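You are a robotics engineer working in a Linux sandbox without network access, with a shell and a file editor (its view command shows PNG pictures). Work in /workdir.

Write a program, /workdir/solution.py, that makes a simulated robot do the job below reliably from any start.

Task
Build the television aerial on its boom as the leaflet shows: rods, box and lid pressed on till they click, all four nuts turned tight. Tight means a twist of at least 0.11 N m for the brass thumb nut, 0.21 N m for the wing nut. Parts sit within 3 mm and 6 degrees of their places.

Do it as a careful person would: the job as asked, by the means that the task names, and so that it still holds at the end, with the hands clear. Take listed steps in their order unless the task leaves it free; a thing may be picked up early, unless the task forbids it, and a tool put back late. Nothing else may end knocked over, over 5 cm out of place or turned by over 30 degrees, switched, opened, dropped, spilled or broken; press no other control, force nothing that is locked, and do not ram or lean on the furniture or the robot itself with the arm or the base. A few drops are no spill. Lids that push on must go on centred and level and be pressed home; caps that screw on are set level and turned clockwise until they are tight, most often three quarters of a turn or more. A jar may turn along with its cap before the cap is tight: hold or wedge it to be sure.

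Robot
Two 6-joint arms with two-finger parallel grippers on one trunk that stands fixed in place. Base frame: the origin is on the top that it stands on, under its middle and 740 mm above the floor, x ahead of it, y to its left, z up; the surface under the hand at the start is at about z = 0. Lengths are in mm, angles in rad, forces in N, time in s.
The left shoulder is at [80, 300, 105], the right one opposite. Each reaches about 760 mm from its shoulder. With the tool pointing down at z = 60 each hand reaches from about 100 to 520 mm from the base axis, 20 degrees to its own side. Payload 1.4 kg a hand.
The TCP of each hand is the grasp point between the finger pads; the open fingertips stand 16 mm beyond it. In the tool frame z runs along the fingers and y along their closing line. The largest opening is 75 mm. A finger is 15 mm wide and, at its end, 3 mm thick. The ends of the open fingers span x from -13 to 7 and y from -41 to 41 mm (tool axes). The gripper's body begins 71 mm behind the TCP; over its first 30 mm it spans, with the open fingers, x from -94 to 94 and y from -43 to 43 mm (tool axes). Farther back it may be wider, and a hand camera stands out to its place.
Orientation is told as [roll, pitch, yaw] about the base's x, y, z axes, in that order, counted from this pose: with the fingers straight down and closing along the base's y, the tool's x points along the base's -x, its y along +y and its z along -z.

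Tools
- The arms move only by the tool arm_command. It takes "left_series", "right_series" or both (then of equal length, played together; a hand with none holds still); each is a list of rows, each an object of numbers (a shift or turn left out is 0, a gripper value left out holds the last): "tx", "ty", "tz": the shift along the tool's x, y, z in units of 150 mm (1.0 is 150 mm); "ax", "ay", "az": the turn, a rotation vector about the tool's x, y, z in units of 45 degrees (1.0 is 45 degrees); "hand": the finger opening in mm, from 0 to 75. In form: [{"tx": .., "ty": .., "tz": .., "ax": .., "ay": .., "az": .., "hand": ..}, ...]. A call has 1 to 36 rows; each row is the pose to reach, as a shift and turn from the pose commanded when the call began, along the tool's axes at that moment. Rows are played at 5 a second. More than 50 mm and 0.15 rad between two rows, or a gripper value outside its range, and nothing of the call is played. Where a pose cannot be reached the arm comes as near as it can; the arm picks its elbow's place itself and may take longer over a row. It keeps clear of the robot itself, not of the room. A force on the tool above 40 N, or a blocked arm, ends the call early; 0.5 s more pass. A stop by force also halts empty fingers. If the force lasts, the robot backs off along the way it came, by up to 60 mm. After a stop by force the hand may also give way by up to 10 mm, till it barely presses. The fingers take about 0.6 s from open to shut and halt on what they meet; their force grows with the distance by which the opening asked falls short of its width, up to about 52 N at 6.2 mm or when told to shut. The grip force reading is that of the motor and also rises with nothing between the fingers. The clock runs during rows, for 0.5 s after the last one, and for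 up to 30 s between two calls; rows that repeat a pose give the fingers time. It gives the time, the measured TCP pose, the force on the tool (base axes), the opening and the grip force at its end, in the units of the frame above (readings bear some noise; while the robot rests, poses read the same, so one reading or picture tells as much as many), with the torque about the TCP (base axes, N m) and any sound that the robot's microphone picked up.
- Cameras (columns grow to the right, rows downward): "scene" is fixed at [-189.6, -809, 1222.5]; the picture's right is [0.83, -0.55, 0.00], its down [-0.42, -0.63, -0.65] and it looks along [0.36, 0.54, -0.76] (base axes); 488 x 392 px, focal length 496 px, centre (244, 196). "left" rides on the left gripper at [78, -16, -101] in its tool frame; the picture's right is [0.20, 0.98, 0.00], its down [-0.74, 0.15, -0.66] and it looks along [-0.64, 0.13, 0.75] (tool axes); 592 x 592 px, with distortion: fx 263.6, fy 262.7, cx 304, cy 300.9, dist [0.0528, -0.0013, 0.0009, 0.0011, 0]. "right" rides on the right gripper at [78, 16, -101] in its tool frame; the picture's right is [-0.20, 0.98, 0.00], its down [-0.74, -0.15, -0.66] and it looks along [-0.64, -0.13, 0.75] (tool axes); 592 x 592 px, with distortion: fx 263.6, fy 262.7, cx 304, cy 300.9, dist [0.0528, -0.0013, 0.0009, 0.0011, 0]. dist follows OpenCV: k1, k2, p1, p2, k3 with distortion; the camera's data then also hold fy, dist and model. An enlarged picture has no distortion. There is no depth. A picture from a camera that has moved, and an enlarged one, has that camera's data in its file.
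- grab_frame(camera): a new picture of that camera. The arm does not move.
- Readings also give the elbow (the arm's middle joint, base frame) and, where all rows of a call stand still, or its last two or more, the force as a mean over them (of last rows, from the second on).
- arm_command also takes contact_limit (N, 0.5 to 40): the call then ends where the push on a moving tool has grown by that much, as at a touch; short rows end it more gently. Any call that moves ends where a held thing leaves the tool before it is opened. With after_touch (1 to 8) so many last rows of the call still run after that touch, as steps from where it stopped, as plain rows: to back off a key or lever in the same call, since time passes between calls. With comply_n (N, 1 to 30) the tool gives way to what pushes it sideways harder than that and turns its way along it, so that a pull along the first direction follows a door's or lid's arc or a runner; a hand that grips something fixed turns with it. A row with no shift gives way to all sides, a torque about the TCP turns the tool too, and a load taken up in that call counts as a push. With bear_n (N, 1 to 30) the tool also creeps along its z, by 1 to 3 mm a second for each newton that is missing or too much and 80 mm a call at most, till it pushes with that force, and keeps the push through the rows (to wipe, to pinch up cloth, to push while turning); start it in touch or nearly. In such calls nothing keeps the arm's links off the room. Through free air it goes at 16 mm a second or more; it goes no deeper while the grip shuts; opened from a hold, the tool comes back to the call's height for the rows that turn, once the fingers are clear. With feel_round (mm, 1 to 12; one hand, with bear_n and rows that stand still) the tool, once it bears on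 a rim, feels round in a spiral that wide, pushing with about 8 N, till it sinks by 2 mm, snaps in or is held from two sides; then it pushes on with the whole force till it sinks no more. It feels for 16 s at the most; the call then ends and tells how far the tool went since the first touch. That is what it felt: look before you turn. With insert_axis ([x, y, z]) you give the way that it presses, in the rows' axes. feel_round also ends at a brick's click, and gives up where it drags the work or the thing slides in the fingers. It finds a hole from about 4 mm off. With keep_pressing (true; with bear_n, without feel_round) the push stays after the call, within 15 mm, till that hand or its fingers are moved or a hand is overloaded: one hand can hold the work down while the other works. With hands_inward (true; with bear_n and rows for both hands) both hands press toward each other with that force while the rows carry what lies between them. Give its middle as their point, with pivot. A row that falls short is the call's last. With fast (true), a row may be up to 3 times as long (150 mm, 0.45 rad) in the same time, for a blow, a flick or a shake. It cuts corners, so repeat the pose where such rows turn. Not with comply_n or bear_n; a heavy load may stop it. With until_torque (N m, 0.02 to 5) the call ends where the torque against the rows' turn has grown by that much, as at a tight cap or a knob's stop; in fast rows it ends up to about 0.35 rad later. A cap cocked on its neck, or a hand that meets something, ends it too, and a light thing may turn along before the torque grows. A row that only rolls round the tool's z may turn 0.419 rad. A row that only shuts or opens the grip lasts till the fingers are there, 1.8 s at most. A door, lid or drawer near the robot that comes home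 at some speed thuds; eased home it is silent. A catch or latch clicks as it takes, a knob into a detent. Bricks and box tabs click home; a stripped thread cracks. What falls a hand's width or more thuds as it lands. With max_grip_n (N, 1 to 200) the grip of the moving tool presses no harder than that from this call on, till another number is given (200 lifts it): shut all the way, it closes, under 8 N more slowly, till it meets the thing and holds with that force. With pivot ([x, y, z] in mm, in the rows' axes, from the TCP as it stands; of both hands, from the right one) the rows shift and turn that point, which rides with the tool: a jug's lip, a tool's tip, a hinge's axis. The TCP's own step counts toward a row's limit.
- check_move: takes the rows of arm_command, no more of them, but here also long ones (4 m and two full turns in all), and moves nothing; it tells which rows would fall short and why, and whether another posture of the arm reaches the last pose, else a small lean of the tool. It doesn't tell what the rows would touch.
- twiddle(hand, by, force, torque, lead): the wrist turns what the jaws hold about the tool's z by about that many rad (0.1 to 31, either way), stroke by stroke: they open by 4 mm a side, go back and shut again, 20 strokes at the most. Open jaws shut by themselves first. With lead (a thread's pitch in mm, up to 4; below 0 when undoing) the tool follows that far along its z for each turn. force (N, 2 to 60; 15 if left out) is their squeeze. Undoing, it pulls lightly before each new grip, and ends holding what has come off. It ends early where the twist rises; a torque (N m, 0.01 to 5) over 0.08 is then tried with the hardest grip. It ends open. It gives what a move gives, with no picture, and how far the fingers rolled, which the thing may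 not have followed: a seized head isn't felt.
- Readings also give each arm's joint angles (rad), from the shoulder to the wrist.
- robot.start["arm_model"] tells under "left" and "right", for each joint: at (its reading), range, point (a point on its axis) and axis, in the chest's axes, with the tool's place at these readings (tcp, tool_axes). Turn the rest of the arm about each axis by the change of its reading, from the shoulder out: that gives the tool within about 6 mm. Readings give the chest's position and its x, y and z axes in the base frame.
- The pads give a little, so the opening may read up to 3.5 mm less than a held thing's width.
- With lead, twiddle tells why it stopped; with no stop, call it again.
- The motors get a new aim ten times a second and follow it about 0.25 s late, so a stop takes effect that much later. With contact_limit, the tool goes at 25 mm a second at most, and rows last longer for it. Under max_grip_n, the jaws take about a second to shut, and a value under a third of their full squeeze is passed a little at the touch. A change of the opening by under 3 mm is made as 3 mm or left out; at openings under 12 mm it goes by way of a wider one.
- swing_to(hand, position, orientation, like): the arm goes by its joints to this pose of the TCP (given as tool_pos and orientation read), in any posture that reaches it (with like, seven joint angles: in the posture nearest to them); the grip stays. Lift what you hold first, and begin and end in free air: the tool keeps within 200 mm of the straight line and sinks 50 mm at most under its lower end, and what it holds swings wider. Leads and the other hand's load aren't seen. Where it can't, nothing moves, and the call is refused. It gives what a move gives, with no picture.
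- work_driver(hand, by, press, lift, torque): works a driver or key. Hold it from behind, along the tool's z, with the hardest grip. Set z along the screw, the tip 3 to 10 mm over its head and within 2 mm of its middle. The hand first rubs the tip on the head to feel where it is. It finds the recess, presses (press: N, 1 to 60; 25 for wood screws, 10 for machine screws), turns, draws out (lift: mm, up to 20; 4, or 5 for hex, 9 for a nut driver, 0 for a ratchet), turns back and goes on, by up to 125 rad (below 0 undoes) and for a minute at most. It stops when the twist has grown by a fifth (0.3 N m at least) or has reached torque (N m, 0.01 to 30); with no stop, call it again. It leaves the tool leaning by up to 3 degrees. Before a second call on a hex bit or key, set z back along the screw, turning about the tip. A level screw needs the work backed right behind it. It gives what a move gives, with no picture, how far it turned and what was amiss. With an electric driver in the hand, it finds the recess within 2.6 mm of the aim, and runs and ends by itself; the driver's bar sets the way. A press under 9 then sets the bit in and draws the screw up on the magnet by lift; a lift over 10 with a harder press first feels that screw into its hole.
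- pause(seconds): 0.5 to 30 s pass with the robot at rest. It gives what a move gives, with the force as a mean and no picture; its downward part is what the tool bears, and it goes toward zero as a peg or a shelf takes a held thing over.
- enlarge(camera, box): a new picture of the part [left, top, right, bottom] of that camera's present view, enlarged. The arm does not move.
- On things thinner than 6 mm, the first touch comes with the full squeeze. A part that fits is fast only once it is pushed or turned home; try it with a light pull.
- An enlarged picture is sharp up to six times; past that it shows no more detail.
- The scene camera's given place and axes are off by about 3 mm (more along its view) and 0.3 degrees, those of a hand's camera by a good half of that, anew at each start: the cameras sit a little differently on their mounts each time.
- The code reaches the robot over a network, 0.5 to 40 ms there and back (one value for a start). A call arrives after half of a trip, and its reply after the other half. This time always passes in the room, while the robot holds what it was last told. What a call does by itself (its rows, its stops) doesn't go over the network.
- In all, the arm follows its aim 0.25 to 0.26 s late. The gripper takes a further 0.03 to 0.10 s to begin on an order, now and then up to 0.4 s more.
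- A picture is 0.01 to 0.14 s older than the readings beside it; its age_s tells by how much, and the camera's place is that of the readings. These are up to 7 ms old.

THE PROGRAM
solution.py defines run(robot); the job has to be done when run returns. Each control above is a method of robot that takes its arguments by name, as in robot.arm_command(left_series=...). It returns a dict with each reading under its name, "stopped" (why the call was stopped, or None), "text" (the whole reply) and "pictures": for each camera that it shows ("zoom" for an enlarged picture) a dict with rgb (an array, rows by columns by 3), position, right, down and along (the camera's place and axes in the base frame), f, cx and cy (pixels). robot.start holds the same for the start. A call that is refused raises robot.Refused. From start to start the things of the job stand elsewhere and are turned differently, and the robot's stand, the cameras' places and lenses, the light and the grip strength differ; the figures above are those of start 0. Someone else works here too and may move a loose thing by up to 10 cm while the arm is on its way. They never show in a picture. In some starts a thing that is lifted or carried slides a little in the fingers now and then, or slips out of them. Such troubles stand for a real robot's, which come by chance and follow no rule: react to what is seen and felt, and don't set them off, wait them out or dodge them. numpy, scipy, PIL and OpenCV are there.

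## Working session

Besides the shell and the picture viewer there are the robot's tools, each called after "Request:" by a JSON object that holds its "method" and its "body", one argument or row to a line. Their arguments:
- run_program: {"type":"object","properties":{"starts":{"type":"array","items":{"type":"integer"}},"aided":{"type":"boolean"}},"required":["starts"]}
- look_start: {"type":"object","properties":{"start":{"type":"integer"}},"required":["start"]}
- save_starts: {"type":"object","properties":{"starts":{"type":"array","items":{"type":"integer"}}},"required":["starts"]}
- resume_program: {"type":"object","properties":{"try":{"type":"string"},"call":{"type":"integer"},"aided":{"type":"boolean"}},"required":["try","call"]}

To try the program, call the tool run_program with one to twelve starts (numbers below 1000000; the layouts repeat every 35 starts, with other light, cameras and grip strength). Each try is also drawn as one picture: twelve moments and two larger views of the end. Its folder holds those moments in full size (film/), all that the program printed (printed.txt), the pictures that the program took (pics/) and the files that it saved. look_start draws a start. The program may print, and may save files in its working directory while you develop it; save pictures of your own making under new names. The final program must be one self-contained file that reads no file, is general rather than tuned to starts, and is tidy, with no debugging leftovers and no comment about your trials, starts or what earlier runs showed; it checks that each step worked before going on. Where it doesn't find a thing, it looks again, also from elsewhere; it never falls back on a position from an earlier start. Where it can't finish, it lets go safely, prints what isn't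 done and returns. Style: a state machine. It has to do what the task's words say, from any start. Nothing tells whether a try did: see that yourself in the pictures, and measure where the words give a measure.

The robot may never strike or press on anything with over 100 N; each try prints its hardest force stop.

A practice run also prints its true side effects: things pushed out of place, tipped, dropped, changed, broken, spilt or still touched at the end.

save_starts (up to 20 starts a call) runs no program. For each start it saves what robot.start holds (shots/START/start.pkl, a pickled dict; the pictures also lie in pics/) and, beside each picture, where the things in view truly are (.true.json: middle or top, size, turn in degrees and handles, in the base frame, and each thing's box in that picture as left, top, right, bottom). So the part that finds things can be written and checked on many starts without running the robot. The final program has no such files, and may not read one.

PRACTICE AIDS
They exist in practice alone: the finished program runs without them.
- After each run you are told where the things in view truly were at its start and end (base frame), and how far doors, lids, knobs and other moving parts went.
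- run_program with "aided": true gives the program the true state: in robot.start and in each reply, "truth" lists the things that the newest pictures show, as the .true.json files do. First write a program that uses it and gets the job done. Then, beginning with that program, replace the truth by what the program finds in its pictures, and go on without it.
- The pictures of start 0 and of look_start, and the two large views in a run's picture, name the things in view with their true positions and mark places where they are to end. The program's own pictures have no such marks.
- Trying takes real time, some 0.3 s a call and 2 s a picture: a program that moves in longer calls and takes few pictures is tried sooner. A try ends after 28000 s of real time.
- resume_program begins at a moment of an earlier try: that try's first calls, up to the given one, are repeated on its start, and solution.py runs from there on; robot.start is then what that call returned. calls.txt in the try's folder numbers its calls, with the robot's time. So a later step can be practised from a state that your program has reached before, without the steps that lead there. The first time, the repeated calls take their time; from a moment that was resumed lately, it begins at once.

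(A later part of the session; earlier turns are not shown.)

```bash
cd /workdir && cat src/g_parts.py src/h_cell.py
```

```text
# ---------------------------------------------------------------------------
# The kinds of parts, and telling them in a picture
# ---------------------------------------------------------------------------

DENSITY = {"metal": 2.7, "steel": 7.8, "brass": 8.5}
HALF_TURN = turn(Z, math.pi)


class Kind:
    """core: height of the middle of its bulk; spread: how far from there it is still thick;
    spins: in how many equal steps it can be turned about its z and be the same;
    rock: from how great a tilt it falls back to standing upright, with room to spare."""

    def __init__(self, name, shape, count, colour, core, spread, spins=2, rock=7):
        self.name, self.shape, self.count, self.colour, self.rock = name, shape, count, colour, rock * DEG
        self.core, self.spread = core * Z, spread
        self.twins = [turn(Z, 2 * math.pi * k / spins) for k in range(spins)]
        self.skin, self.fine_skin = shape.skin(4), shape.skin(1.5)
        masses = [piece.volume * DENSITY.get(piece.tone, 1.2) for piece in shape.pieces]
        self.balance = np.average([piece.points.mean(0) for piece in shape.pieces], 0, masses)
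        self.rests = self.find_rests()

    def find_rests(self):
        """The poses in which the part stays lying on a table, with its core over the origin."""
        points, rests, downs = self.shape.points, [], []
        planes = np.unique(ConvexHull(points).equations.round(3), axis=0)
        for *down, offset in planes[np.argsort(planes[:, 2])]:
            down = unit(down)
            T = pose(R=rot(X * math.pi if down[2] > 0.9999 else unit(cross(down, -Z)) * angle_between(down, -Z)))
            P, balance = carry(T, points), carry(T, self.balance)
            foot = P[P[:, 2] < P[:, 2].min() + 0.15, :2] - balance[:2]
            steady = cv2.pointPolygonTest(cv2.convexHull(foot.astype(np.float32)), (0, 0), True)
            if steady > 0.1 * (balance[2] - P[:, 2].min()) and all(angle_between(down, d) > 0.2 for d in downs):
                downs += [twin[:3, :3] @ down for twin in self.twins]
                rests.append(shift(*-carry(T, self.core)[:2], -P[:, 2].min()) @ T)
        return rests

    def dropped(self, T, view, floor):
        """The pose of rest on the floor that looks most like T in the view."""
        rest = self.settled(T, floor)
        core = carry(rest, self.core)
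        return pose(view.ground(view.project(carry(T, self.core)), core[2]) - core) @ rest

    def settled(self, T, floor=0.0):
        """The pose of rest on the floor that is nearest to T."""
        twin, rest = max(itertools.product(self.twins, self.rests), key=lambda pair: (T @ pair[0])[2, :3] @ pair[1][2, :3])
        M = (T @ twin)[:3, :3] @ rest[:3, :3].T
        yaw = math.atan2(M[1, 0] - M[0, 1], M[0, 0] + M[1, 1])
        return shift(*carry(T, self.core)[:2], floor) @ turn(Z, yaw) @ rest @ inv(twin)


ROD = Kind("rod", rod_shape(63.5, "black"), 8, "grey", 5, 14)
REFLECTOR = Kind("reflector", rod_shape(114.5, "red"), 1, "red", 5, 14)
BLOCK = Kind("clamp block", block_shape(), 1, "grey", 11, 30)
STRAP = Kind("strap", strap_shape(), 1, "grey", 6, 32)
WING_NUT = Kind("wing nut", wing_nut_shape(), 2, "grey", 9, 15, rock=25)
THUMB_NUT = Kind("thumb nut", thumb_nut_shape(), 2, "yellow", 8.5, 9, spins=20)
BASE = Kind("box base", base_shape(), 1, "yellow", 5, 25)
DIPOLE = Kind("dipole", dipole_shape(), 1, "grey", 14, 14, spins=1)
DIPOLE.rests.append(np.eye(4))               # level, on its wooden step
BOARD = Kind("board", board_shape(), 1, "green", 3, 22)
LID = Kind("lid", lid_shape(), 1, "yellow", 17.5, 25)
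UNKNOWN = Kind("unknown thing", Shape(tube((0, 0, 0), (0, 0, 30), 15, "black")), 0, "any", 8, 0, spins=20)
KINDS = (BLOCK, STRAP, WING_NUT, BASE, DIPOLE, BOARD, THUMB_NUT, LID, REFLECTOR, ROD)


@dataclass(eq=False)
class Part:
    kind: Kind
    pose: np.ndarray
    score: float = 0.0
    detail: float = 0.0     # pixels to a millimetre, when it was last seen
    held: bool = False
    mounted: bool = False

    @property
    def core(self):
        return carry(self.pose, self.kind.core)


@dataclass
class Spot:
    """A patch of a picture that is not bare table, round its thickest point."""
    middle: np.ndarray
    pixels: np.ndarray
    thickness: float        # mm
    colour: str
    place: np.ndarray


def disc(radius):
    return cv2.getStructuringElement(cv2.MORPH_ELLIPSE, (2 * max(1, round(radius)) + 1,) * 2)


def find_spots(view, ignored, wooden):
    """The patches that differ from the table and are thicker than a rod's tube, the thickest first.

    Where the wooden step shows, only a patch's colour counts."""
    samples = view.colour[::8, ::8][ignored[::8, ::8] == 0]
    if len(samples) < 100:
        return []
    off = view.colour - np.median(samples, axis=0)
    grid = (np.stack(np.meshgrid(np.arange(16), np.arange(16)), -1) + 0.5) * view.size / 16
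    depths = carry(inv(view.pose), view.ground(grid, 9))[..., 2].astype(np.float32)
    pixel = cv2.resize(depths, view.size.tolist()) / view.f[0]
    odd = (view.sharpness > 0.04) | (np.abs(off[..., 2]) > 0.14) | (np.abs(off[..., 1]) > 0.16)
    odd &= (wooden == 0) | (np.abs(off[..., 1] - 0.1) > 0.17) | (off[..., 2] > 0.2)
    odd = cv2.morphologyEx(odd.astype(np.uint8), cv2.MORPH_CLOSE, disc(2))
    gaps = cv2.connectedComponents(1 - odd, connectivity=4)[1]
    odd = (odd | (np.bincount(gaps.ravel(), pixel.ravel() ** 2) < 200)[gaps]) & (ignored == 0)
    thickness = 2 * (cv2.distanceTransform(odd, cv2.DIST_L2, 5) - 2) * pixel
    labels, spots = cv2.connectedComponents(odd)[1], []
    while thickness.max() > 8:
        row, column = np.unravel_index(np.argmax(thickness), thickness.shape)
        v, u = np.nonzero(labels == labels[row, column])
        away, thick = np.hypot(u - column, v - row) * pixel[row, column], thickness[row, column]
        _, red, yellow = off[v, u][away < thick / 2 + 6].T
        shares = {"red": 2 * np.mean(red > 0.4), "green": np.mean(red < -0.35), "yellow": np.mean(yellow > 0.2), "grey": 0.15}
        spots.append(Spot(np.array([column, row]), np.c_[u, v][away < 26], thick, max(shares, key=shares.get),
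                          view.ground((column, row), 9)))
        thickness[v[away < 14 + thick / 2], u[away < 14 + thick / 2]] = 0
    return spots


def fit_lying(kind, T, view, blockers, floor, reach=2.5, count=150):
    """Fit a part that lies about as T tells; if that fails, let it lean on a blocker that it touches."""
    rest, spreads = kind.settled(T, floor), np.geomspace(reach, 0.3, 6)
    flat = fit(kind.shape, rest, [view], trust((8, 8, 1.2), (0.7, 0.7, 10)), blockers, spreads, count=count)
    if flat.score > 0.75 or all(shape.distance(carry(inv(place) @ T, kind.skin)).min() > 4 for shape, place in blockers):
        return flat
    expected = T if carry(T, kind.shape.points)[:, 2].min() > floor + 10 else rest
    leaning = fit(kind.shape, T, [view], trust((8, 8, 4), 10), blockers, np.geomspace(1.5 * reach, 0.3, 10), expected, count)
    sunk = carry(leaning.pose, kind.shape.points)[:, 2].min() < -4
    return flat if sunk or leaning.score < flat.score + 0.1 else leaning


def explains(kind, found, view, spot):
    """How well a fitted part accounts for a spot: by its own edges, by covering the spot, and by the spot's edges."""
    u, v = spot.pixels.T
    shown = cv2.dilate(view.cover(solids_of(kind.shape, found.pose)), disc(4))
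    drawn = np.zeros(view.size[::-1], np.uint8)
    uv = np.rint(view.project(carry(found.pose, outline(kind.shape, found.pose, view, count=500).points))).astype(int)
    drawn[uv[:, 1], uv[:, 0]] = 1
    edges = np.average(cv2.dilate(drawn, disc(3))[v, u], weights=(view.sharpness[v, u] > 0.045) + 1e-6)
    return found.score * (0.4 + 0.4 * shown[v, u].mean() + 0.2 * edges) * min(1.0, found.seen / 60) * shown[tuple(spot.middle[::-1])]


def recognise(view, spot, kinds, blockers, floor):
    """The parts that may be what shows at a spot, the likeliest first.  kinds gives each kind's odds."""
    guesses = []
    for kind in kinds:
        for number, rest in enumerate(kind.rests):
            at = shift(*view.ground(spot.middle, floor + carry(rest, kind.core)[2])[:2], floor)
            fine = np.linspace(-15, 15, 3 + int(kind.shape.radius / 7))[:-1] * DEG
            for yaw in np.arange(0, 360 / (min(len(kind.twins), 12) if rest[2, 2] ** 2 > 0.99 else 1), 30) * DEG:
                line = outline(kind.shape, at @ turn(Z, yaw) @ rest, view, count=70)
                if len(line.points) > 20:
                    swept = [sweep(line, at @ turn(Z, yaw + a) @ rest, view, kind.spread, 1.2) for a in fine]
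                    guesses.append((*max(swept, key=lambda item: item[0]), kind, number))
    parts, tried = [], []
    for _, shifted, kind, number in sorted(guesses, key=lambda guess: -guess[0]):
        if tried.count((kind, number)) < 2 and sum(k is kind for k, _ in tried) < 3:
            tried.append((kind, number))
            found = fit_lying(kind, kind.dropped(swung(view, *shifted), view, floor), view, blockers, floor)
            likely = kinds[kind] * (0.9 if found.pose[2, 2] < -0.5 else 1.0)
            parts.append(Part(kind, found.pose, likely * explains(kind, found, view, spot)))
    return sorted(parts, key=lambda part: -part.score)


@dataclass(eq=False)
class Seat:
    """Where a part belongs, and how it is fixed there: "rests", "clicks" or "screws"."""
    kind: Kind
    place: tuple            # from the middle of the boom's top
    fixing: str
    entry: float            # how far above its seat the part first meets what guides it
    stop: float = 0.0       # how far above its seat the part comes to rest before it is fixed
    key: tuple = (0, 0, 0)  # the point of the part that has to be aligned
    part: Part = None       # once it may no longer be lifted off
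    fixed: bool = False     # a click has been heard, or a tight nut's twist has been felt
    done: bool = False

    def pose(self, boom):
        return boom @ shift(0, 0, BOOM_TOP) @ shift(*self.place)


def seats():
    """In the order of the leaflet."""
    clamp = np.mean(STUDS)
    return [Seat(BLOCK, (0, clamp, 0), "rests", 44),
            Seat(STRAP, (0, clamp, 22), "rests", 22),
            *[Seat(WING_NUT, (0, y, 26), "screws", 18, 6) for y in STUDS],
            Seat(BASE, (0, BOX_HOLE, 0), "clicks", 11, 1),
            Seat(DIPOLE, (0, BOX_HOLE + 35.4, 0.4), "rests", 18, key=(0, -35.4, 8.6)),
            Seat(BOARD, (0, BOX_HOLE, 13.8), "rests", 13.2),
            *[Seat(THUMB_NUT, (x, BOX_HOLE, 15.9), "screws", 11.1, 5.3) for x in TERMINALS],
            Seat(LID, (0, BOX_HOLE, 3), "clicks", 6, 1),
            Seat(REFLECTOR, (0, REFLECTOR_HOLE, 0), "clicks", 11, 1),
            *[Seat(ROD, (0, y, 0), "clicks", 11, 1) for y in ROD_HOLES]]


# ---------------------------------------------------------------------------
# The work place: both arms, what is known of the room, and where to look from
# ---------------------------------------------------------------------------

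SIGHT_LINE = unit([-0.2, 0.0, 1.0])          # tool axes: the middle of what the hand leaves free of its picture


class Cell:
    """One arm works at a time, while the other is parked."""

    def __init__(self, robot):
        self.robot = robot
        self.arms = [Arm(robot, "left"), Arm(robot, "right")]
        self.boom = self.leaflet = self.active = None
        self.parts, self.surveyed = [], False
        self.looks = []                       # what has been looked at, and from where
        self.failed_holds = []                # tool poses at which a part could not be taken
        self._maps = {}

    def loose(self):
        return [part for part in self.parts if not part.held and not part.mounted]

    def missing(self, kind):
        """Of how many parts of a kind it is not known where they are."""
        return kind.count - sum(part.kind is kind for part in self.parts)

    def doubtful(self):
        return [part for part in self.loose() if part.score < 0.6 or self.missing(part.kind) < 0]

    def forget(self, part):
        if part in self.parts:
            self.parts.remove(part)

    def lying_at(self, seat):
        """The loose parts that would be hard to get at once this seat is filled."""
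        cover = Heights(solids_of(seat.kind.shape, seat.pose(self.boom)), 22)
        return [part for part in self.loose() if part.kind is not UNKNOWN
                and cover.above(part.core * (1, 1, 0) + circle((0, 0, 0), Z, part.kind.spread)).min() < 0]

    def obstacles(self, arm, without=None):
        things = [(part.kind.shape, part.pose) for part in self.parts if part is not without and not part.held]
        key = (arm.side, self.surveyed, self.boom.tobytes(), b"".join(T.tobytes() for _, T in things))
        if key not in self._maps:
            if len(self._maps) > 5:
                del self._maps[next(iter(self._maps))]
            solids = [points for shape, T in things for points in solids_of(shape, T)]
            if not self.surveyed:
                solids += [carry(self.boom, slab(*WORK_AREA, 42)), carry(self.boom, slab((-30, 30), (170, 300), 88))]
            self._maps[key] = Obstacles(arm, solids + furniture(self.boom, self.leaflet))
        return self._maps[key]

    def park_both(self):
        """From the start, before anything is known: up first, then out to the side."""
        for arm in self.arms:
            arm.anchor()
            arm.follow(joint_path(arm, [arm.q, np.r_[arm.q[0], PARKED[1:]], PARKED], 36), free=True)

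    def park(self):
        if self.active:
            self.travel(self.active, PARKED)
            self.active = None

    def travel(self, arm, goal, load=None, hand=None):
        """Take an arm through free air to a posture, with the points that it carries or with a new opening."""
        if self.active is not arm:
            self.park()
            self.active = arm
        if not arm.aim_known:
            arm.anchor()
        for _ in range(3):
            stopped = arm.follow(self.obstacles(arm).way_to(goal, max(arm.opening, hand or 0), load), free=True, hand=hand)
            if stopped:
                raise Trouble(f"the {arm.side} arm was stopped on its way: {stopped}")
            if arm.aim_known:
                return
            arm.anchor()

    def viewpoints(self, arm, target, distance, rolls=(-1.6, -0.8, 0, 0.8, 1.6), leans=np.arange(-0.4, 1.0, 0.13),
                   side_leans=(-0.6, -0.3, 0, 0.3, 0.6)):
        """Postures from which the camera sees the target, each with the slant of its line of sight."""
        heading = math.atan2(*(target - arm.base)[1::-1])
        R = np.array([tool_axes(heading, *angles) for angles in itertools.product(leans, rolls, side_leans)])
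        rays = R @ SIGHT_LINE
        T = np.tile(np.eye(4), (len(R), 1, 1))
        T[:, :3, :3], T[:, :3, 3] = R, target - distance * rays - R @ arm.mount[:3, 3]
        q, margin = arm.solve(T)
        q, T, rays = q[margin > 0.05], T[margin > 0.05], rays[margin > 0.05]
        around = self.obstacles(arm)
        open_line = around.tight.above(target - np.arange(90, distance, 15)[:, None, None] * rays).min(0) > 0
        good = open_line & (around.far_clearance(q, T, 75) > 20)
        return q[good], np.arccos(-rays[good, 2])

    def face(self, target, distances):
        """Bring a camera to look at the target, from another side than before."""
        best, unlike = None, [place for seen, place in self.looks if norm(seen - target) < 60][-3:]
        for arm, distance in itertools.product(self.arms, distances):
            q, slant = self.viewpoints(arm, target, distance)
            if len(q):
                cost = slant + 0.08 * np.abs(q - arm.q).sum(1) + 0.15 * (arm is not self.active) + distance / 500
                rays = arm.pose_at(q)[:, :3, :3] @ SIGHT_LINE
                for place in unlike:
                    cost += np.maximum(0, 0.6 - np.linalg.norm(rays - unit(target - place), axis=1)) * 3
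                if best is None or cost.min() < best[0]:
                    best = cost.min(), arm, q[np.argmin(cost)]
        if best is None:
            raise NoWay("no camera can be brought to look there")
        _, arm, goal = best
        self.looks.append((target, carry(arm.pose_at(goal), arm.mount[:3, 3])))
        self.travel(arm, goal, hand=75)
        return arm

    def calibrate(self):
        """Look at the boom from postures that differ as much as they can, until the errors are known."""
        calibration = Calibration(self.arms, self.boom)
        for y in (240, -240, 160):
            arm = self.face(carry(self.boom, (0, y, 25)), (320, 370))
            if calibration.slide_along(arm, arm.look()):
                break
        for arm in self.arms:
            choices = np.vstack([self.viewpoints(arm, carry(self.boom, (0, y, 25)), distance, (-1.7, -0.8, 0, 0.8, 1.7),
                                                 np.arange(-0.3, 0.7, 0.15), (-0.4, 0, 0.4))[0]
                                 for y in (-230, -80, 80, 230) for distance in (215, 260)])
            choices = choices[np.linspace(0, len(choices) - 1, 150).astype(int)]
            found, mounted = 0, False
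            for _ in range(20):
                gains = []
                for q in choices:
                    A, noise = calibration.slopes(arm, q)
                    seen = np.linalg.inv(trust(0.3, (0.05, 0.4, 0.05)))
                    gains.append(np.linalg.slogdet(np.eye(6) + A @ calibration.covariance @ A.T @ np.linalg.inv(noise + seen))[1])
                goal, choices = choices[np.argmax(gains)], np.delete(choices, np.argmax(gains), 0)
                try:
                    self.travel(arm, goal)
                except NoWay:
                    continue
                mounted = mounted or mount_camera(arm)
                found += calibration.sight(arm, arm.look())
                self.boom = calibration.boom
                if found >= 8:
                    break
            else:
                raise Trouble(f"the {arm.side} camera does not find the boom")
        return calibration

    def tiles(self):
        """Middles of the squares in which the table is searched."""
        (near, far), (right, left) = WORK_AREA
        tiles = []
        for k, y in enumerate(np.linspace(left - 100, right + 100, 6)):
            for x in np.linspace(near + 110, far - 110, 4)[::(-1) ** k]:
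                middle = carry(self.boom, (x, y, 0))
                behind, beside, _ = carry(inv(self.leaflet), middle)
                if behind < 0 or abs(beside) > 160:
                    tiles.append(middle)
        return tiles

    def scan(self, place, distances=(300, 360, 430), half=130):
        """Look at a square of the table, if a camera can be brought there."""
        middle = place * (1, 1, 0)
        try:
            arm = self.face(middle, distances)
        except NoWay:
            return
        self.notice(arm, arm.look(middle + slab((-half, half), (-half, half), 0), 1.0))

    def look_again(self, part):
        """Find out anew what a thing is, from close by."""
        if part in self.parts:
            part.score = part.detail = 0.0
            self.scan(part.core, (200, 250, 320, 400), 85)

    def blockers(self, arm, without=None):
        """What may hide a thing from this arm's camera."""
        things = [(part.kind.shape, part.pose) for part in self.parts if part is not without and part.kind is not UNKNOWN
                  and (part.held or part.mounted)]
        return [(gripper(round(arm.opening)), arm.pose), (BOOM, self.boom), (STEP, self.boom)] + things

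    def assembly(self, without=None):
        """The boom with the parts that are on it, as one shape; and the nuts, whose turn is not known so well."""
        parts = [part for part in self.parts if part.mounted and part is not without]
        nuts = [part for part in parts if part.kind in (WING_NUT, THUMB_NUT)]
        items = [displaced(item, (inv(self.boom) @ part.pose)[:3, 3]) for part in parts if part not in nuts
                 for item in part.kind.shape.items]
        return Shape(*BOOM.items, *items), nuts

    def hidden_pixels(self, arm, view):
        """The pixels that show the robot or the leaflet."""
        lumps = [np.r_[circle((0, 0, 0), Z, 52), circle((-20, 0, 110), Z, 52)],
                 np.r_[circle((-20, 0, 110), Z, 35), circle((-150, 0, 400), Z, 45)]]
        for each in self.arms:
            x, y, _ = each.base
            places = np.r_[[each.base], each.chain(each.q)[1][1:4]]
            lumps += [slab((x - 42, x + 42), (y - 105, y + 105), 3)]
            lumps += [np.vstack([circle(a + (b - a) * t, axis, 48, 8) for axis in (X, Y, Z)])
                      for a, b in zip(places, places[1:]) for t in np.linspace(0, 1, 7)]
        lumps = [points for points in lumps if carry(inv(view.pose), points)[:, 2].min() > 20]
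        lumps += solids_of(gripper(round(arm.opening)), arm.pose)
        lumps += solids_of(LEAFLET, self.leaflet) + [carry(self.leaflet, slab((0, 190), (-215, 215), 0))]
        return cv2.dilate(view.cover(lumps), disc(view.f[0] / 55))

    def floor(self, place):
        """The height of what a part lies on at this place: the table or the dipole's step."""
        return 6.0 if STEP.distance(carry(inv(self.boom), [(*place[:2], 3)]))[0] < 2 else 0.0

    def notice(self, arm, view, without=None):
        """Bring what is known of the loose parts up to date with a view."""
        hidden = self.hidden_pixels(arm, view)
        room = cv2.distanceTransform(np.pad(1 - hidden, 1), cv2.DIST_L2, 3)[1:-1, 1:-1]
        blockers = self.blockers(arm)

        def detail_at(point, clear_mm):
            C = carry(inv(view.pose), point)
            u, v = np.clip(np.rint(view.pixels(C)), 0, view.size - 1).astype(int)
            detail = view.f[0] / max(C[2], 1)
            return detail if C[2] > 40 and detail > 0.85 and room[v, u] > clear_mm * detail else 0.0

        for part in [part for part in self.loose() if part is not without]:
            detail = detail_at(part.core, 14)
            if detail and part.kind is UNKNOWN:
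                self.parts.remove(part)
            elif detail > 0.5 * part.detail:
                found = fit_lying(part.kind, part.pose, view, blockers, self.floor(part.core), 3.5)
                if found.score < 0.55 and found.seen > 50 or part.score < 0.6 and detail > part.detail:
                    self.parts.remove(part)
                elif found.seen > 50 and detail > 0.8 * part.detail:
                    part.pose, part.detail = found.pose, detail
        fixed = solids_of(BOOM, self.boom) + [s for p in self.parts if p.held or p.mounted for s in solids_of(p.kind.shape, p.pose)]
        (near, far), (right, left) = WORK_AREA
        fixed, wooden = (cv2.dilate(view.cover(solids), disc(view.f[0] / 100)) for solids in (fixed, solids_of(STEP, self.boom)))
        for spot in find_spots(view, hidden | fixed, wooden):
            x, y, _ = carry(inv(self.boom), spot.place)
            known = view.cover([s for part in self.parts for s in solids_of(part.kind.shape, part.pose)])
            detail = detail_at(spot.place, 12)
            if (not detail or not (near - 40 < x < far - 20 and right < y < left) or spot.thickness > 70
                    or cv2.dilate(known, disc(4 * detail))[spot.middle[1], spot.middle[0]]):
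                continue
            kinds = {kind: 1.0 if self.missing(kind) > 0 else 0.88 for kind in KINDS if kind.colour == spot.colour
                     and sum(part.kind is kind and (part.held or part.mounted) for part in self.parts) < kind.count}
            best = (recognise(view, spot, kinds, blockers, self.floor(spot.place)) or [Part(UNKNOWN, np.eye(4))])[0]
            if best.score > 0.5:
                self.admit(best, detail)
            elif not self.floor(spot.place) and spot.thickness > 11:
                self.admit(Part(UNKNOWN, shift(*spot.place[:2], 0)), detail)

    def admit(self, part, detail):
        """Add a part that has been found, in place of older entries that cannot be true as well."""
        part.detail = detail
        if part.kind is not UNKNOWN:
            for other in self.loose():
                if part.kind.shape.distance(carry(inv(part.pose), other.core)[None])[0] < 5:
                    self.parts.remove(other)
        self.parts.append(part)
```

```bash
cd /workdir && cat src/i_grasp.py
```

```text
# ---------------------------------------------------------------------------
# Grasps, and chains of them that bring a part from where it lies to its seat
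# ---------------------------------------------------------------------------

SLACK = 7.0                                  # between each open finger and the part
HOVER = 55.0                                 # how far behind a grasp the hand stops to look


@dataclass(eq=False)
class Grasp:
    pose: np.ndarray        # the tool, in the part's frame
    width: float
    cost: float             # 0 for a sure grasp
    mounts: bool = False    # whether the part can be put in its seat with it


def closing_axes(axis, angle):
    """Tool axes that close along this axis, pointing down (or along y) and then turned about it."""
    way = rot(axis * angle * DEG) @ (Y if axis[2] else -Z)
    return np.array([cross(axis, way), axis, way]).T


def pinches(axis, width, spot, beyond, angles, cost=0.0, mounts=False):
    """Grasps whose fingertips reach so far beyond a spot, from these directions (degrees)."""
    return [Grasp(pose(spot, closing_axes(axis, angle)) @ shift(0, 0, beyond - TIP), width,
                  cost + mounts * abs(angle) / 60, mounts) for angle in angles]


def scoops(rest, axis, width, spot, tilts, cost=0.0):
    """Grasps of a spot that lies so low that the fingertips have to go right down to the table."""
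    grasps, tips = [], fingers(width).points
    for sign, tilt in itertools.product((1, -1), tilts):
        R = closing_axes((sign * rest[:3, :3] @ axis).round(2), tilt)
        heights = tips @ R[2]
        foot = np.average(tips @ R.T, 0, np.exp(heights.min() - heights))
        grasps.append(Grasp(inv(rest) @ pose((*(carry(rest, spot) - foot)[:2], 0.3 - heights.min()), R), width, cost))
    return grasps


def span(kind, G, margin=0.5):
    """How far to either side of the tool the part reaches, where the fingers pass."""
    x, y, z = carry(inv(G), kind.fine_skin).T
    between = y[(z < TIP + margin) & (x < 5.7 + margin) & (x > 0.9 * (z - TIP) - 5.1 - margin)]
    return np.abs(between).max(initial=0)


def rod_grasps(half):
    around = np.arange(0, 360, 15)
    grasps = pinches(Y, 16, (0, 0, 8), 3, (-30, -20, -10, 0, 10, 20, 30), mounts=True)
    grasps += pinches(Y, 16, (0, 0, 8), 4, (-45, 45), 0.3)
    grasps += pinches(X, 24, (0, 0, 5), -5, [s * a for s in (1, -1) for a in (38, 43, 48, 53, 128, 135, 142)], 0.2)
    for s in (1, -1):
        grasps += pinches(X * s, 24, (0, 0, 15.5), 3, around[4:9], 0.4) + pinches(X * s, 24, (0, 0, -5.5), 3, around[16:21], 0.4)
        for axis, x in itertools.product((Y, Z), (26, half - 16)):
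            grasps += pinches(axis, 6, (s * x, 0, 5), 4, [a for a in around if abs(math.cos(a * DEG)) > 0.65], 0.5 + x / 100)
    return grasps


def grasp_table():
    upright, tilted, around = (-30, -20, -10, 0, 10, 20, 30), (-48, -40, 40, 48), np.arange(0, 360, 15)
    table = {
        ROD: rod_grasps(64), REFLECTOR: rod_grasps(115),
        BLOCK: pinches(X, 18, (0, 0, 7), 4, upright, mounts=True) + pinches(X, 18, (0, 0, 7), 3, (150, 180, 210), 0.3)
        + [g for y in (26, -26) for axis, width in ((X, 20), (Z, 22))
           for g in pinches(axis, width, (0, y, 11), 5, (*around, -50, 50), 0.5)]
        + [g for y in (26, -26) for g in pinches(X, 20, (0, y, 16), 4, (-52, -48, 48, 52), 0.8)]
        + pinches(Y, 72, (0, 0, 11), 4, around, 2),
        STRAP: pinches(X, 18, (0, 0, 14), 6, upright, mounts=True) + pinches(X, 18, (0, 0, 14), 5, tilted, 0.2)
        + pinches(X, 18, (0, 0, 12), 2, (150, 180, 210), 0.3) + pinches(Y, 72, (0, 0, 2), 4, around, 2),
        WING_NUT: pinches(X, 30, (0, 0, 17.5), 3.5, (0,), mounts=True) + pinches(X, 30, (0, 0, 17.5), 4, around, 0.3)
        + scoops(WING_NUT.rests[1], X, 30, (0, 0, 17.5), (-47, -44, -30, -15, 0, 15, 30, 36, 38), 0.3),
        BASE: pinches(Y, 35.6, (0, 0, 7), 2.6, (-8, 0, 8), mounts=True) + pinches(Y, 43, (0, 0, 1.5), 5, around, 0.5)
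        + pinches(X, 47.8, (0, 0, 17), 3, around, 1) + pinches(X, 23.6, (0, 0, -7), 3, around, 1),
        DIPOLE: [g for s in (1, -1) for g in pinches(Y * s, 13.8, (0, 0, 22), 5, upright, mounts=True)
                 + pinches(Y * s, 13.8, (0, 0, 22), 5, tilted, 0.3) + pinches(X * s, 23.6, (0, 0, 23), 5, around, 0.5)
                 + pinches(X * s, 23.6, (0, 0, 4), 3, around, 0.8)],
        BOARD: pinches(Y, 14.4, (0, 0, 7), 2.5, (-20, -10, 0, 10, 20), mounts=True)
        + pinches(Y, 14.4, (0, 0, 8), 2, (-48, -40, -30, 30, 40, 48), 0.4) + pinches(X, 12, (0, 0, 8), 2, upright + tilted, 0.4)
        + pinches(X, 58, (0, 0, 1), 4, around, 1) + pinches(Y, 22, (0, 0, 1), 4, around, 1),
        THUMB_NUT: pinches(X, 14, (0, 0, 17), 6.5, (0,), mounts=True) + pinches(X, 14, (0, 0, 9), 3, (*around, -40, 40), 0.3),
        LID: pinches(Y, 43, (0, 0, 30), 2.5, (0,), mounts=True) + pinches(Y, 43, (0, 0, 20), 5, around, 0.3)
        + pinches(Z, 35, (0, 0, 17.5), -8, around, 0.5)}
    return {kind: [g for g in grasps if 0 < span(kind, g.pose) < g.width / 2 + 0.6] for kind, grasps in table.items()}


GRASPS = grasp_table()


def opening_for(width):
    return min(75, round(width + 2 * SLACK))


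def awkwardness(margin):
    """The cost of a posture with this margin to the joints' ends."""
    return np.where(margin > 0.004, np.clip(1 - margin / 0.15, 0, 1) ** 2, np.inf)


def access_cost(around, T, opening, rise=30.0, back=HOVER):
    """How awkward it is to bring the open hand to these poses, along itself or from above."""
    poses = np.array([T, T @ shift(0, 0, -15), T @ shift(0, 0, -back), shift(0, 0, rise) @ T])
    q, margin = around.arm.solve(poses)
    cost = awkwardness(margin.min(0))
    able = np.isfinite(cost)
    tips = around.tight.clearance(hand_points(opening)[0], poses[:, able]).min(0)
    bulk = around.bulk_clearance(q[:, able], poses[:, able], opening).min(0)
    cost[able] += np.where((tips > 0) & (bulk > 3), np.clip(1 - bulk / 14, 0, 1) ** 2, np.inf)
    return cost


def setting_down(kind, rest, G, width, lenient=False):
    """The pose in which a part that is held so can be let go to settle at a rest, and its tilt from there.

    The part is tilted about the closing line if the hand would meet the table otherwise; leniently, also raised a little."""
    tips, body = hand_points(opening_for(width))
    rock = (kind.rock if rest is kind.rests[0] else 0.001) + 3.1 * DEG * lenient
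    for drop, tilt in itertools.product((0, 1.5, 3.5) if lenient else (0,), sorted(np.arange(-30, 31, 3) * DEG, key=abs)):
        if abs(tilt) <= rock:
            P = turn((rest @ G)[:3, 1], tilt) @ rest
            P[2, 3] += drop - carry(P, kind.shape.points)[:, 2].min()
            if carry(P @ G, tips)[:, 2].min() > 0 and carry(P @ G, body)[:, 2].min() > 5:
                return P, abs(tilt) + 0.1 * drop
    return None, 0.0


@functools.lru_cache(None)
def hands_at_rests(kind):
    """For each rest: the grasps that clear the table, as their numbers, tool poses and the tilts that they need."""
    table = []
    for rest in kind.rests:
        rows = []
        for (i, grasp), twin in itertools.product(enumerate(GRASPS[kind]), kind.twins[::1 + len(kind.twins) // 8]):
            P, tilt = setting_down(kind, rest, twin @ grasp.pose, grasp.width)
            if P is not None:
                rows.append((i, P @ twin @ grasp.pose, tilt))
        table.append([np.array(column) for column in zip(*rows)])
    return table


@dataclass
class Hold:
    """One way to put a hand round a part."""
    arm: Arm
    grasp: Grasp            # None for shut fingers that drag the part
    tool: np.ndarray
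    opening: int
    cost: float

    def follow(self, part, P):
        """The part has been found at a new pose: move the hold with it, but not into the table."""
        part.pose, self.tool = P, P @ inv(part.pose) @ self.tool
        floor = np.clip(carry(P, part.kind.shape.points)[:, 2].min(), -4, 3)
        self.tool[2, 3] += max(0.0, floor + 0.3 - carry(self.tool, hand_points(self.opening)[0])[:, 2].min())


class Planner:
    """Finds the cheapest chain of grasps from where a part lies to its seat, setting it down between them.

    A table of costs has a column for each arm and grasp.  The costs at the places for setting down
    are first guessed from the arms' reach, and worked out in full where a chain makes use of them."""
    REGRASP = 1.2
    SKEWS = [(yaw, side) for yaw in (0, 15, -15, 30, -30, 42, -42) for side in (0, 10, -10)]

    def __init__(self, cell, part, seat):
        self.cell, self.part, self.kind, self.seat = cell, part, part.kind, seat
        self.grasps = GRASPS[part.kind]
        self.around = [cell.obstacles(arm, part) for arm in cell.arms]
        self.own = np.tile([grasp.cost for grasp in self.grasps], 2)
        self.last = self.row(self.holds(seat.pose(cell.boom), [grasp.mounts for grasp in self.grasps], self.SKEWS[:1], seat.entry + 8, 20))
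        self.places, self.checked = [], set()
        self.put = self.take = np.zeros((0, len(self.own)))

    def row(self, holds):
        return np.array([holds[column].cost if column in holds else np.inf for column in range(len(self.own))])

    def best_holds(self, numbers, tools, widths, costs, *room):
        """Of these tool poses, the best for each arm and grasp."""
        holds, openings = {}, np.array([opening_for(width) for width in widths])
        for T in self.cell.failed_holds:
            costs = costs + 0.7 * (np.linalg.norm((tools - T)[:, :3] * (30, 30, 30, 1), axis=(1, 2)) < 20)
        for (k, around), opening in itertools.product(enumerate(self.around), np.unique(openings).tolist()):
            chosen = np.flatnonzero(openings == opening)
            for j, cost in zip(chosen, access_cost(around, tools[chosen], opening, *room) + costs[chosen]):
                column = k * len(self.grasps) + numbers[j]
                if cost < (holds[column].cost if column in holds else np.inf):
                    holds[column] = Hold(around.arm, self.grasps[numbers[j]], tools[j], opening, cost)
        return holds

    def holds(self, P, allowed, skews, *room):
        """The holds of the part at a pose.  A hand that comes askew squares the part as it shuts."""
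        options = []
        for i, twin in itertools.product(np.flatnonzero(allowed), self.kind.twins):
            grasp = self.grasps[i]
            T = P @ twin @ grasp.pose
            pinch, level_way = carry(T, (0, 0, TIP - 4)), unit(cross(T[:3, 1], Z))
            for yaw, side in skews if T[2, 2] < -0.5 else ():
                tool = pose(pinch, rot(Z * yaw * DEG) @ rot(level_way * side * DEG)) @ pose(-pinch) @ T
                options.append((i, tool, abs(yaw) / 25 + abs(side) / 12))
        if not options:
            return {}
        numbers, tools, costs = (np.array(column) for column in zip(*options))
        able = np.max([around.arm.solve(tools)[1] for around in self.around], axis=0) > 0
        able &= (tools[:, 2, :3] @ hand_points(20)[1].T).min(1) + tools[:, 2, 3] > 0
        widths = np.array([max(self.grasps[i].width, 2 * span(self.kind, inv(P) @ T) if cost and ok else 0)
                           for i, T, cost, ok in zip(numbers, tools, costs, able)])
        able &= (widths < 58) | (costs == 0)
        widths = np.where(costs > 0, 4 * np.ceil(widths / 4), widths)
        return self.best_holds(numbers[able], tools[able], widths[able], costs[able], *room)

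    def free_spots(self):
        """Roomy spots of the table, within easy reach."""
        heights = self.around[0].tight
        room = cv2.distanceTransform((heights.cells[::5, ::5] == 0).astype(np.uint8), cv2.DIST_L2, 3) * 5
        xy = np.stack(np.mgrid[:room.shape[0], :room.shape[1]], -1) * 5 + heights.CORNER
        reach = np.min([np.abs(np.linalg.norm(xy - arm.base[:2], axis=2) - 290) for arm in self.cell.arms], axis=0)
        (near, _), (right, left) = WORK_AREA
        x, y = np.moveaxis(xy - self.cell.boom[:2, 3], -1, 0)
        room = np.minimum(room, np.maximum(np.abs(x) - np.where(np.abs(y - 130) < 80, 130, 80), np.abs(y) - 300))
        merit = np.minimum(room, 80) * (reach < 125) * (x > near + 50) * (y > right + 50) * (y < left - 50) - reach / 8
        spots = []
        while len(spots) < 12 and merit.max() > 20:
            spots.append(xy.reshape(-1, 2)[np.argmax(merit)])
            merit[np.linalg.norm(xy - spots[-1], axis=2) < 75] = 0
        return spots

    def add_places(self):
        """Add poses for setting the part down, with hopeful costs."""
        frames = [shift(*spot, 0) @ turn(Z, yaw * DEG) for spot in self.free_spots() for yaw in range(0, 360, 30)]
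        for number, (rest, columns) in enumerate(zip(self.kind.rests, hands_at_rests(self.kind))):
            steady = norm(self.kind.settled(rest)[2] - rest[2]) < 0.01
            fits = [F for F in frames if self.around[0].loose.clearance(self.kind.skin, F @ rest) > -0.5]
            if not (columns and fits and steady):
                continue
            numbers, tools, tilts = columns
            T = np.array(fits)[:, None] @ tools
            put, take = np.full((2, len(fits), len(self.own)), np.inf)
            for k, around in enumerate(self.around):
                costs = awkwardness(around.arm.solve(T @ shift(0, 0, -HOVER / 2))[1])
                for j, column in enumerate(k * len(self.grasps) + numbers):
                    put[:, column] = np.minimum(put[:, column], costs[:, j] + 2 * tilts[j])
                    take[:, column] = np.minimum(take[:, column], costs[:, j] + (np.inf if tilts[j] else 0))
            ends = np.array([self.part.core, self.seat.pose(self.cell.boom)[:3, 3]])
            self.places += [(F, number, np.linalg.norm(ends - F[:3, 3], axis=1).sum() / 1500) for F in fits]
            self.put, self.take = np.r_[self.put, put], np.r_[self.take, take]

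    def check(self, index):
        """Work out the costs at one place in full."""
        frame, number, _ = self.places[index]
        numbers, tools, tilts = hands_at_rests(self.kind)[number]
        widths = np.array([self.grasps[i].width for i in numbers])
        self.put[index] = self.row(self.best_holds(numbers, frame @ tools, widths, 2 * tilts))
        self.take[index] = np.where(np.isfinite(self.take[index]), self.put[index], np.inf)
        self.checked.add(index)

    def values(self):
        """The cost of the rest of the chain: from each hold, and from each place."""
        held, fixed = self.last, self.REGRASP + np.array([place[2] for place in self.places])
        for _ in range(4):
            lying = fixed + (self.take + self.own + held).min(1)
            held = np.minimum(self.last, (self.put + lying[:, None]).min(0, initial=np.inf))
        return held, lying

    def chain(self, first):
        """The cheapest chain that begins with these costs: its cost, its first column, and its places."""
        while True:
            held, lying = self.values()
            column = start = np.argmin(first + held)
            cost, places = first[start] + held[start], []
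            while np.isfinite(cost) and held[column] < self.last[column] and len(places) < 5:
                places.append(np.argmin(self.put[:, column] + lying))
                column = np.argmin(self.take[places[-1]] + self.own + held)
            if self.checked.issuperset(places):
                return cost, start, places
            for index in set(places) - self.checked:
                self.check(index)

    def first_hold(self):
        """The cost of the chain, and the hold to begin it with, or None if there is no chain."""
        best = (math.inf, None)
        for skews, enough in ((self.SKEWS[:1], self.REGRASP), (self.SKEWS[:1], 4.4), (self.SKEWS, math.inf)):
            if enough > self.REGRASP and not self.places:
                self.add_places()
            holds = self.holds(self.part.pose, np.ones(len(self.grasps)), skews)
            cost, column, _ = self.chain(self.row(holds) + self.own)
            if cost < best[0]:
                best = cost, holds[column]
            if best[0] < enough:
                break
        return best

    def destination(self, arm, G, width, opening):
        """Where best to set down the part, which is held so: the part's pose there, or None."""
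        if not self.places:
            self.add_places()
        around = self.around[self.cell.arms.index(arm)]
        frames, numbers = np.array([place[0] for place in self.places]), np.array([place[1] for place in self.places])
        costs, poses = np.full(len(frames), np.inf), frames.copy()
        for (number, rest), twin in itertools.product(enumerate(self.kind.rests), self.kind.twins):
            P, tilt = setting_down(self.kind, rest, twin @ G, width, True)
            if P is not None:
                chosen = np.flatnonzero(numbers == number)
                cost = access_cost(around, frames[chosen] @ P @ twin @ G, opening) + 2 * tilt
                better = chosen[cost < costs[chosen]]
                poses[better], costs[chosen] = frames[better] @ P @ twin, np.minimum(costs[chosen], cost)
        while True:
            total = costs + self.values()[1]
            best = np.argmin(total)
            if best in self.checked or total[best] == np.inf:
                return poses[best] if total[best] < np.inf else None
            self.check(best)


def find_pull(cell, part):
    """A place for the shut fingers behind a part, and the way along which they can drag it to a handier spot."""
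    kind, best = part.kind, (math.inf, None, None)
    balance, skin = carry(part.pose, kind.balance) * (1, 1, 0), carry(part.pose, kind.skin)
    surroundings = balance + np.vstack([circle((0, 0, 0), Z, kind.spread + r) for r in (12, 25, 45)])
    heights, body = cell.obstacles(cell.arms[0], part).tight, Heights(solids_of(kind.shape, part.pose), 1)
    tips = hand_points(0)[0][hand_points(0)[0][:, 2] > -25]

    def badness(way):
        far = min(norm(balance + way - arm.base) for arm in cell.arms)
        return max(far - 450, 200 - far, 0) / 60 + 4 * np.mean(heights.above(surroundings + way) < 0)

    def way_cost(way):
        """A long part follows the fingers best when it lies across the way."""
        return badness(way) + np.ptp(skin @ way) / np.ptp(skin @ cross(Z, way))

    def hooks(arm, ahead, swings, sides):
        """Tool poses just behind the part, from which the fingers catch it; and what each costs."""
        heading, backs = math.atan2(*(balance - arm.base)[1::-1]), np.arange(-20, 70, 2.0)[:, None] * ahead
        for swing, side, lean, roll, height in itertools.product(swings, sides, (0, 0.3, 0.6, 0.7, 0.8, 0.9, 1.0, 1.05),
                                                                 np.linspace(-1.5, 1.5, 7), (3, 0.55 * skin[:, 2].max())):
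            R = tool_axes(heading + swing, lean, roll)
            T = pose(balance + side * kind.spread * cross(Z, ahead) - R @ (0, 0, TIP), R)
            T[2, 3] += height - carry(T, tips)[:, 2].min()
            touching = np.flatnonzero(body.above(carry(T, tips) - backs[:, None]).min(1) < -2)
            if len(touching):
                yield pose(-backs[touching[-1]] - 6 * ahead) @ T, lean / 2 + abs(swing) + abs(side) + height / 20

    ways = [length * rot(Z * angle * DEG) @ X for angle in range(0, 360, 15) for length in (35, 60, 90)]
    ways = [way for way in ways if badness(way) < badness(0) - 0.2
            and heights.above(skin * (1, 1, 0) + np.linspace(15 * unit(way), way, 8)[:, None]).min() >= 0]
    arms = [arm for arm in cell.arms if norm(balance - arm.base) < 760]
    for swings, sides in (((0,), (0,)), ((0.25, -0.25), (0,)), (np.linspace(-0.75, 0.75, 7), (0, 0.8, -0.8))):
        for way, arm in itertools.product(sorted(ways, key=way_cost)[:10], arms):
            options = list(hooks(arm, unit(way), swings, sides)) if way_cost(way) + 0.5 < best[0] else []
            if options:
                tools, costs = (np.array(column) for column in zip(*options))
                costs += way_cost(way) + np.max([access_cost(cell.obstacles(arm, part), pose(way * k / 4) @ tools, 0)
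                                                 for k in range(5)], axis=0)
                if costs.min() < best[0]:
                    best = costs.min(), Hold(arm, None, tools[np.argmin(costs)], 0, costs.min()), way
        if best[1]:
            break
    return best[1:]
```

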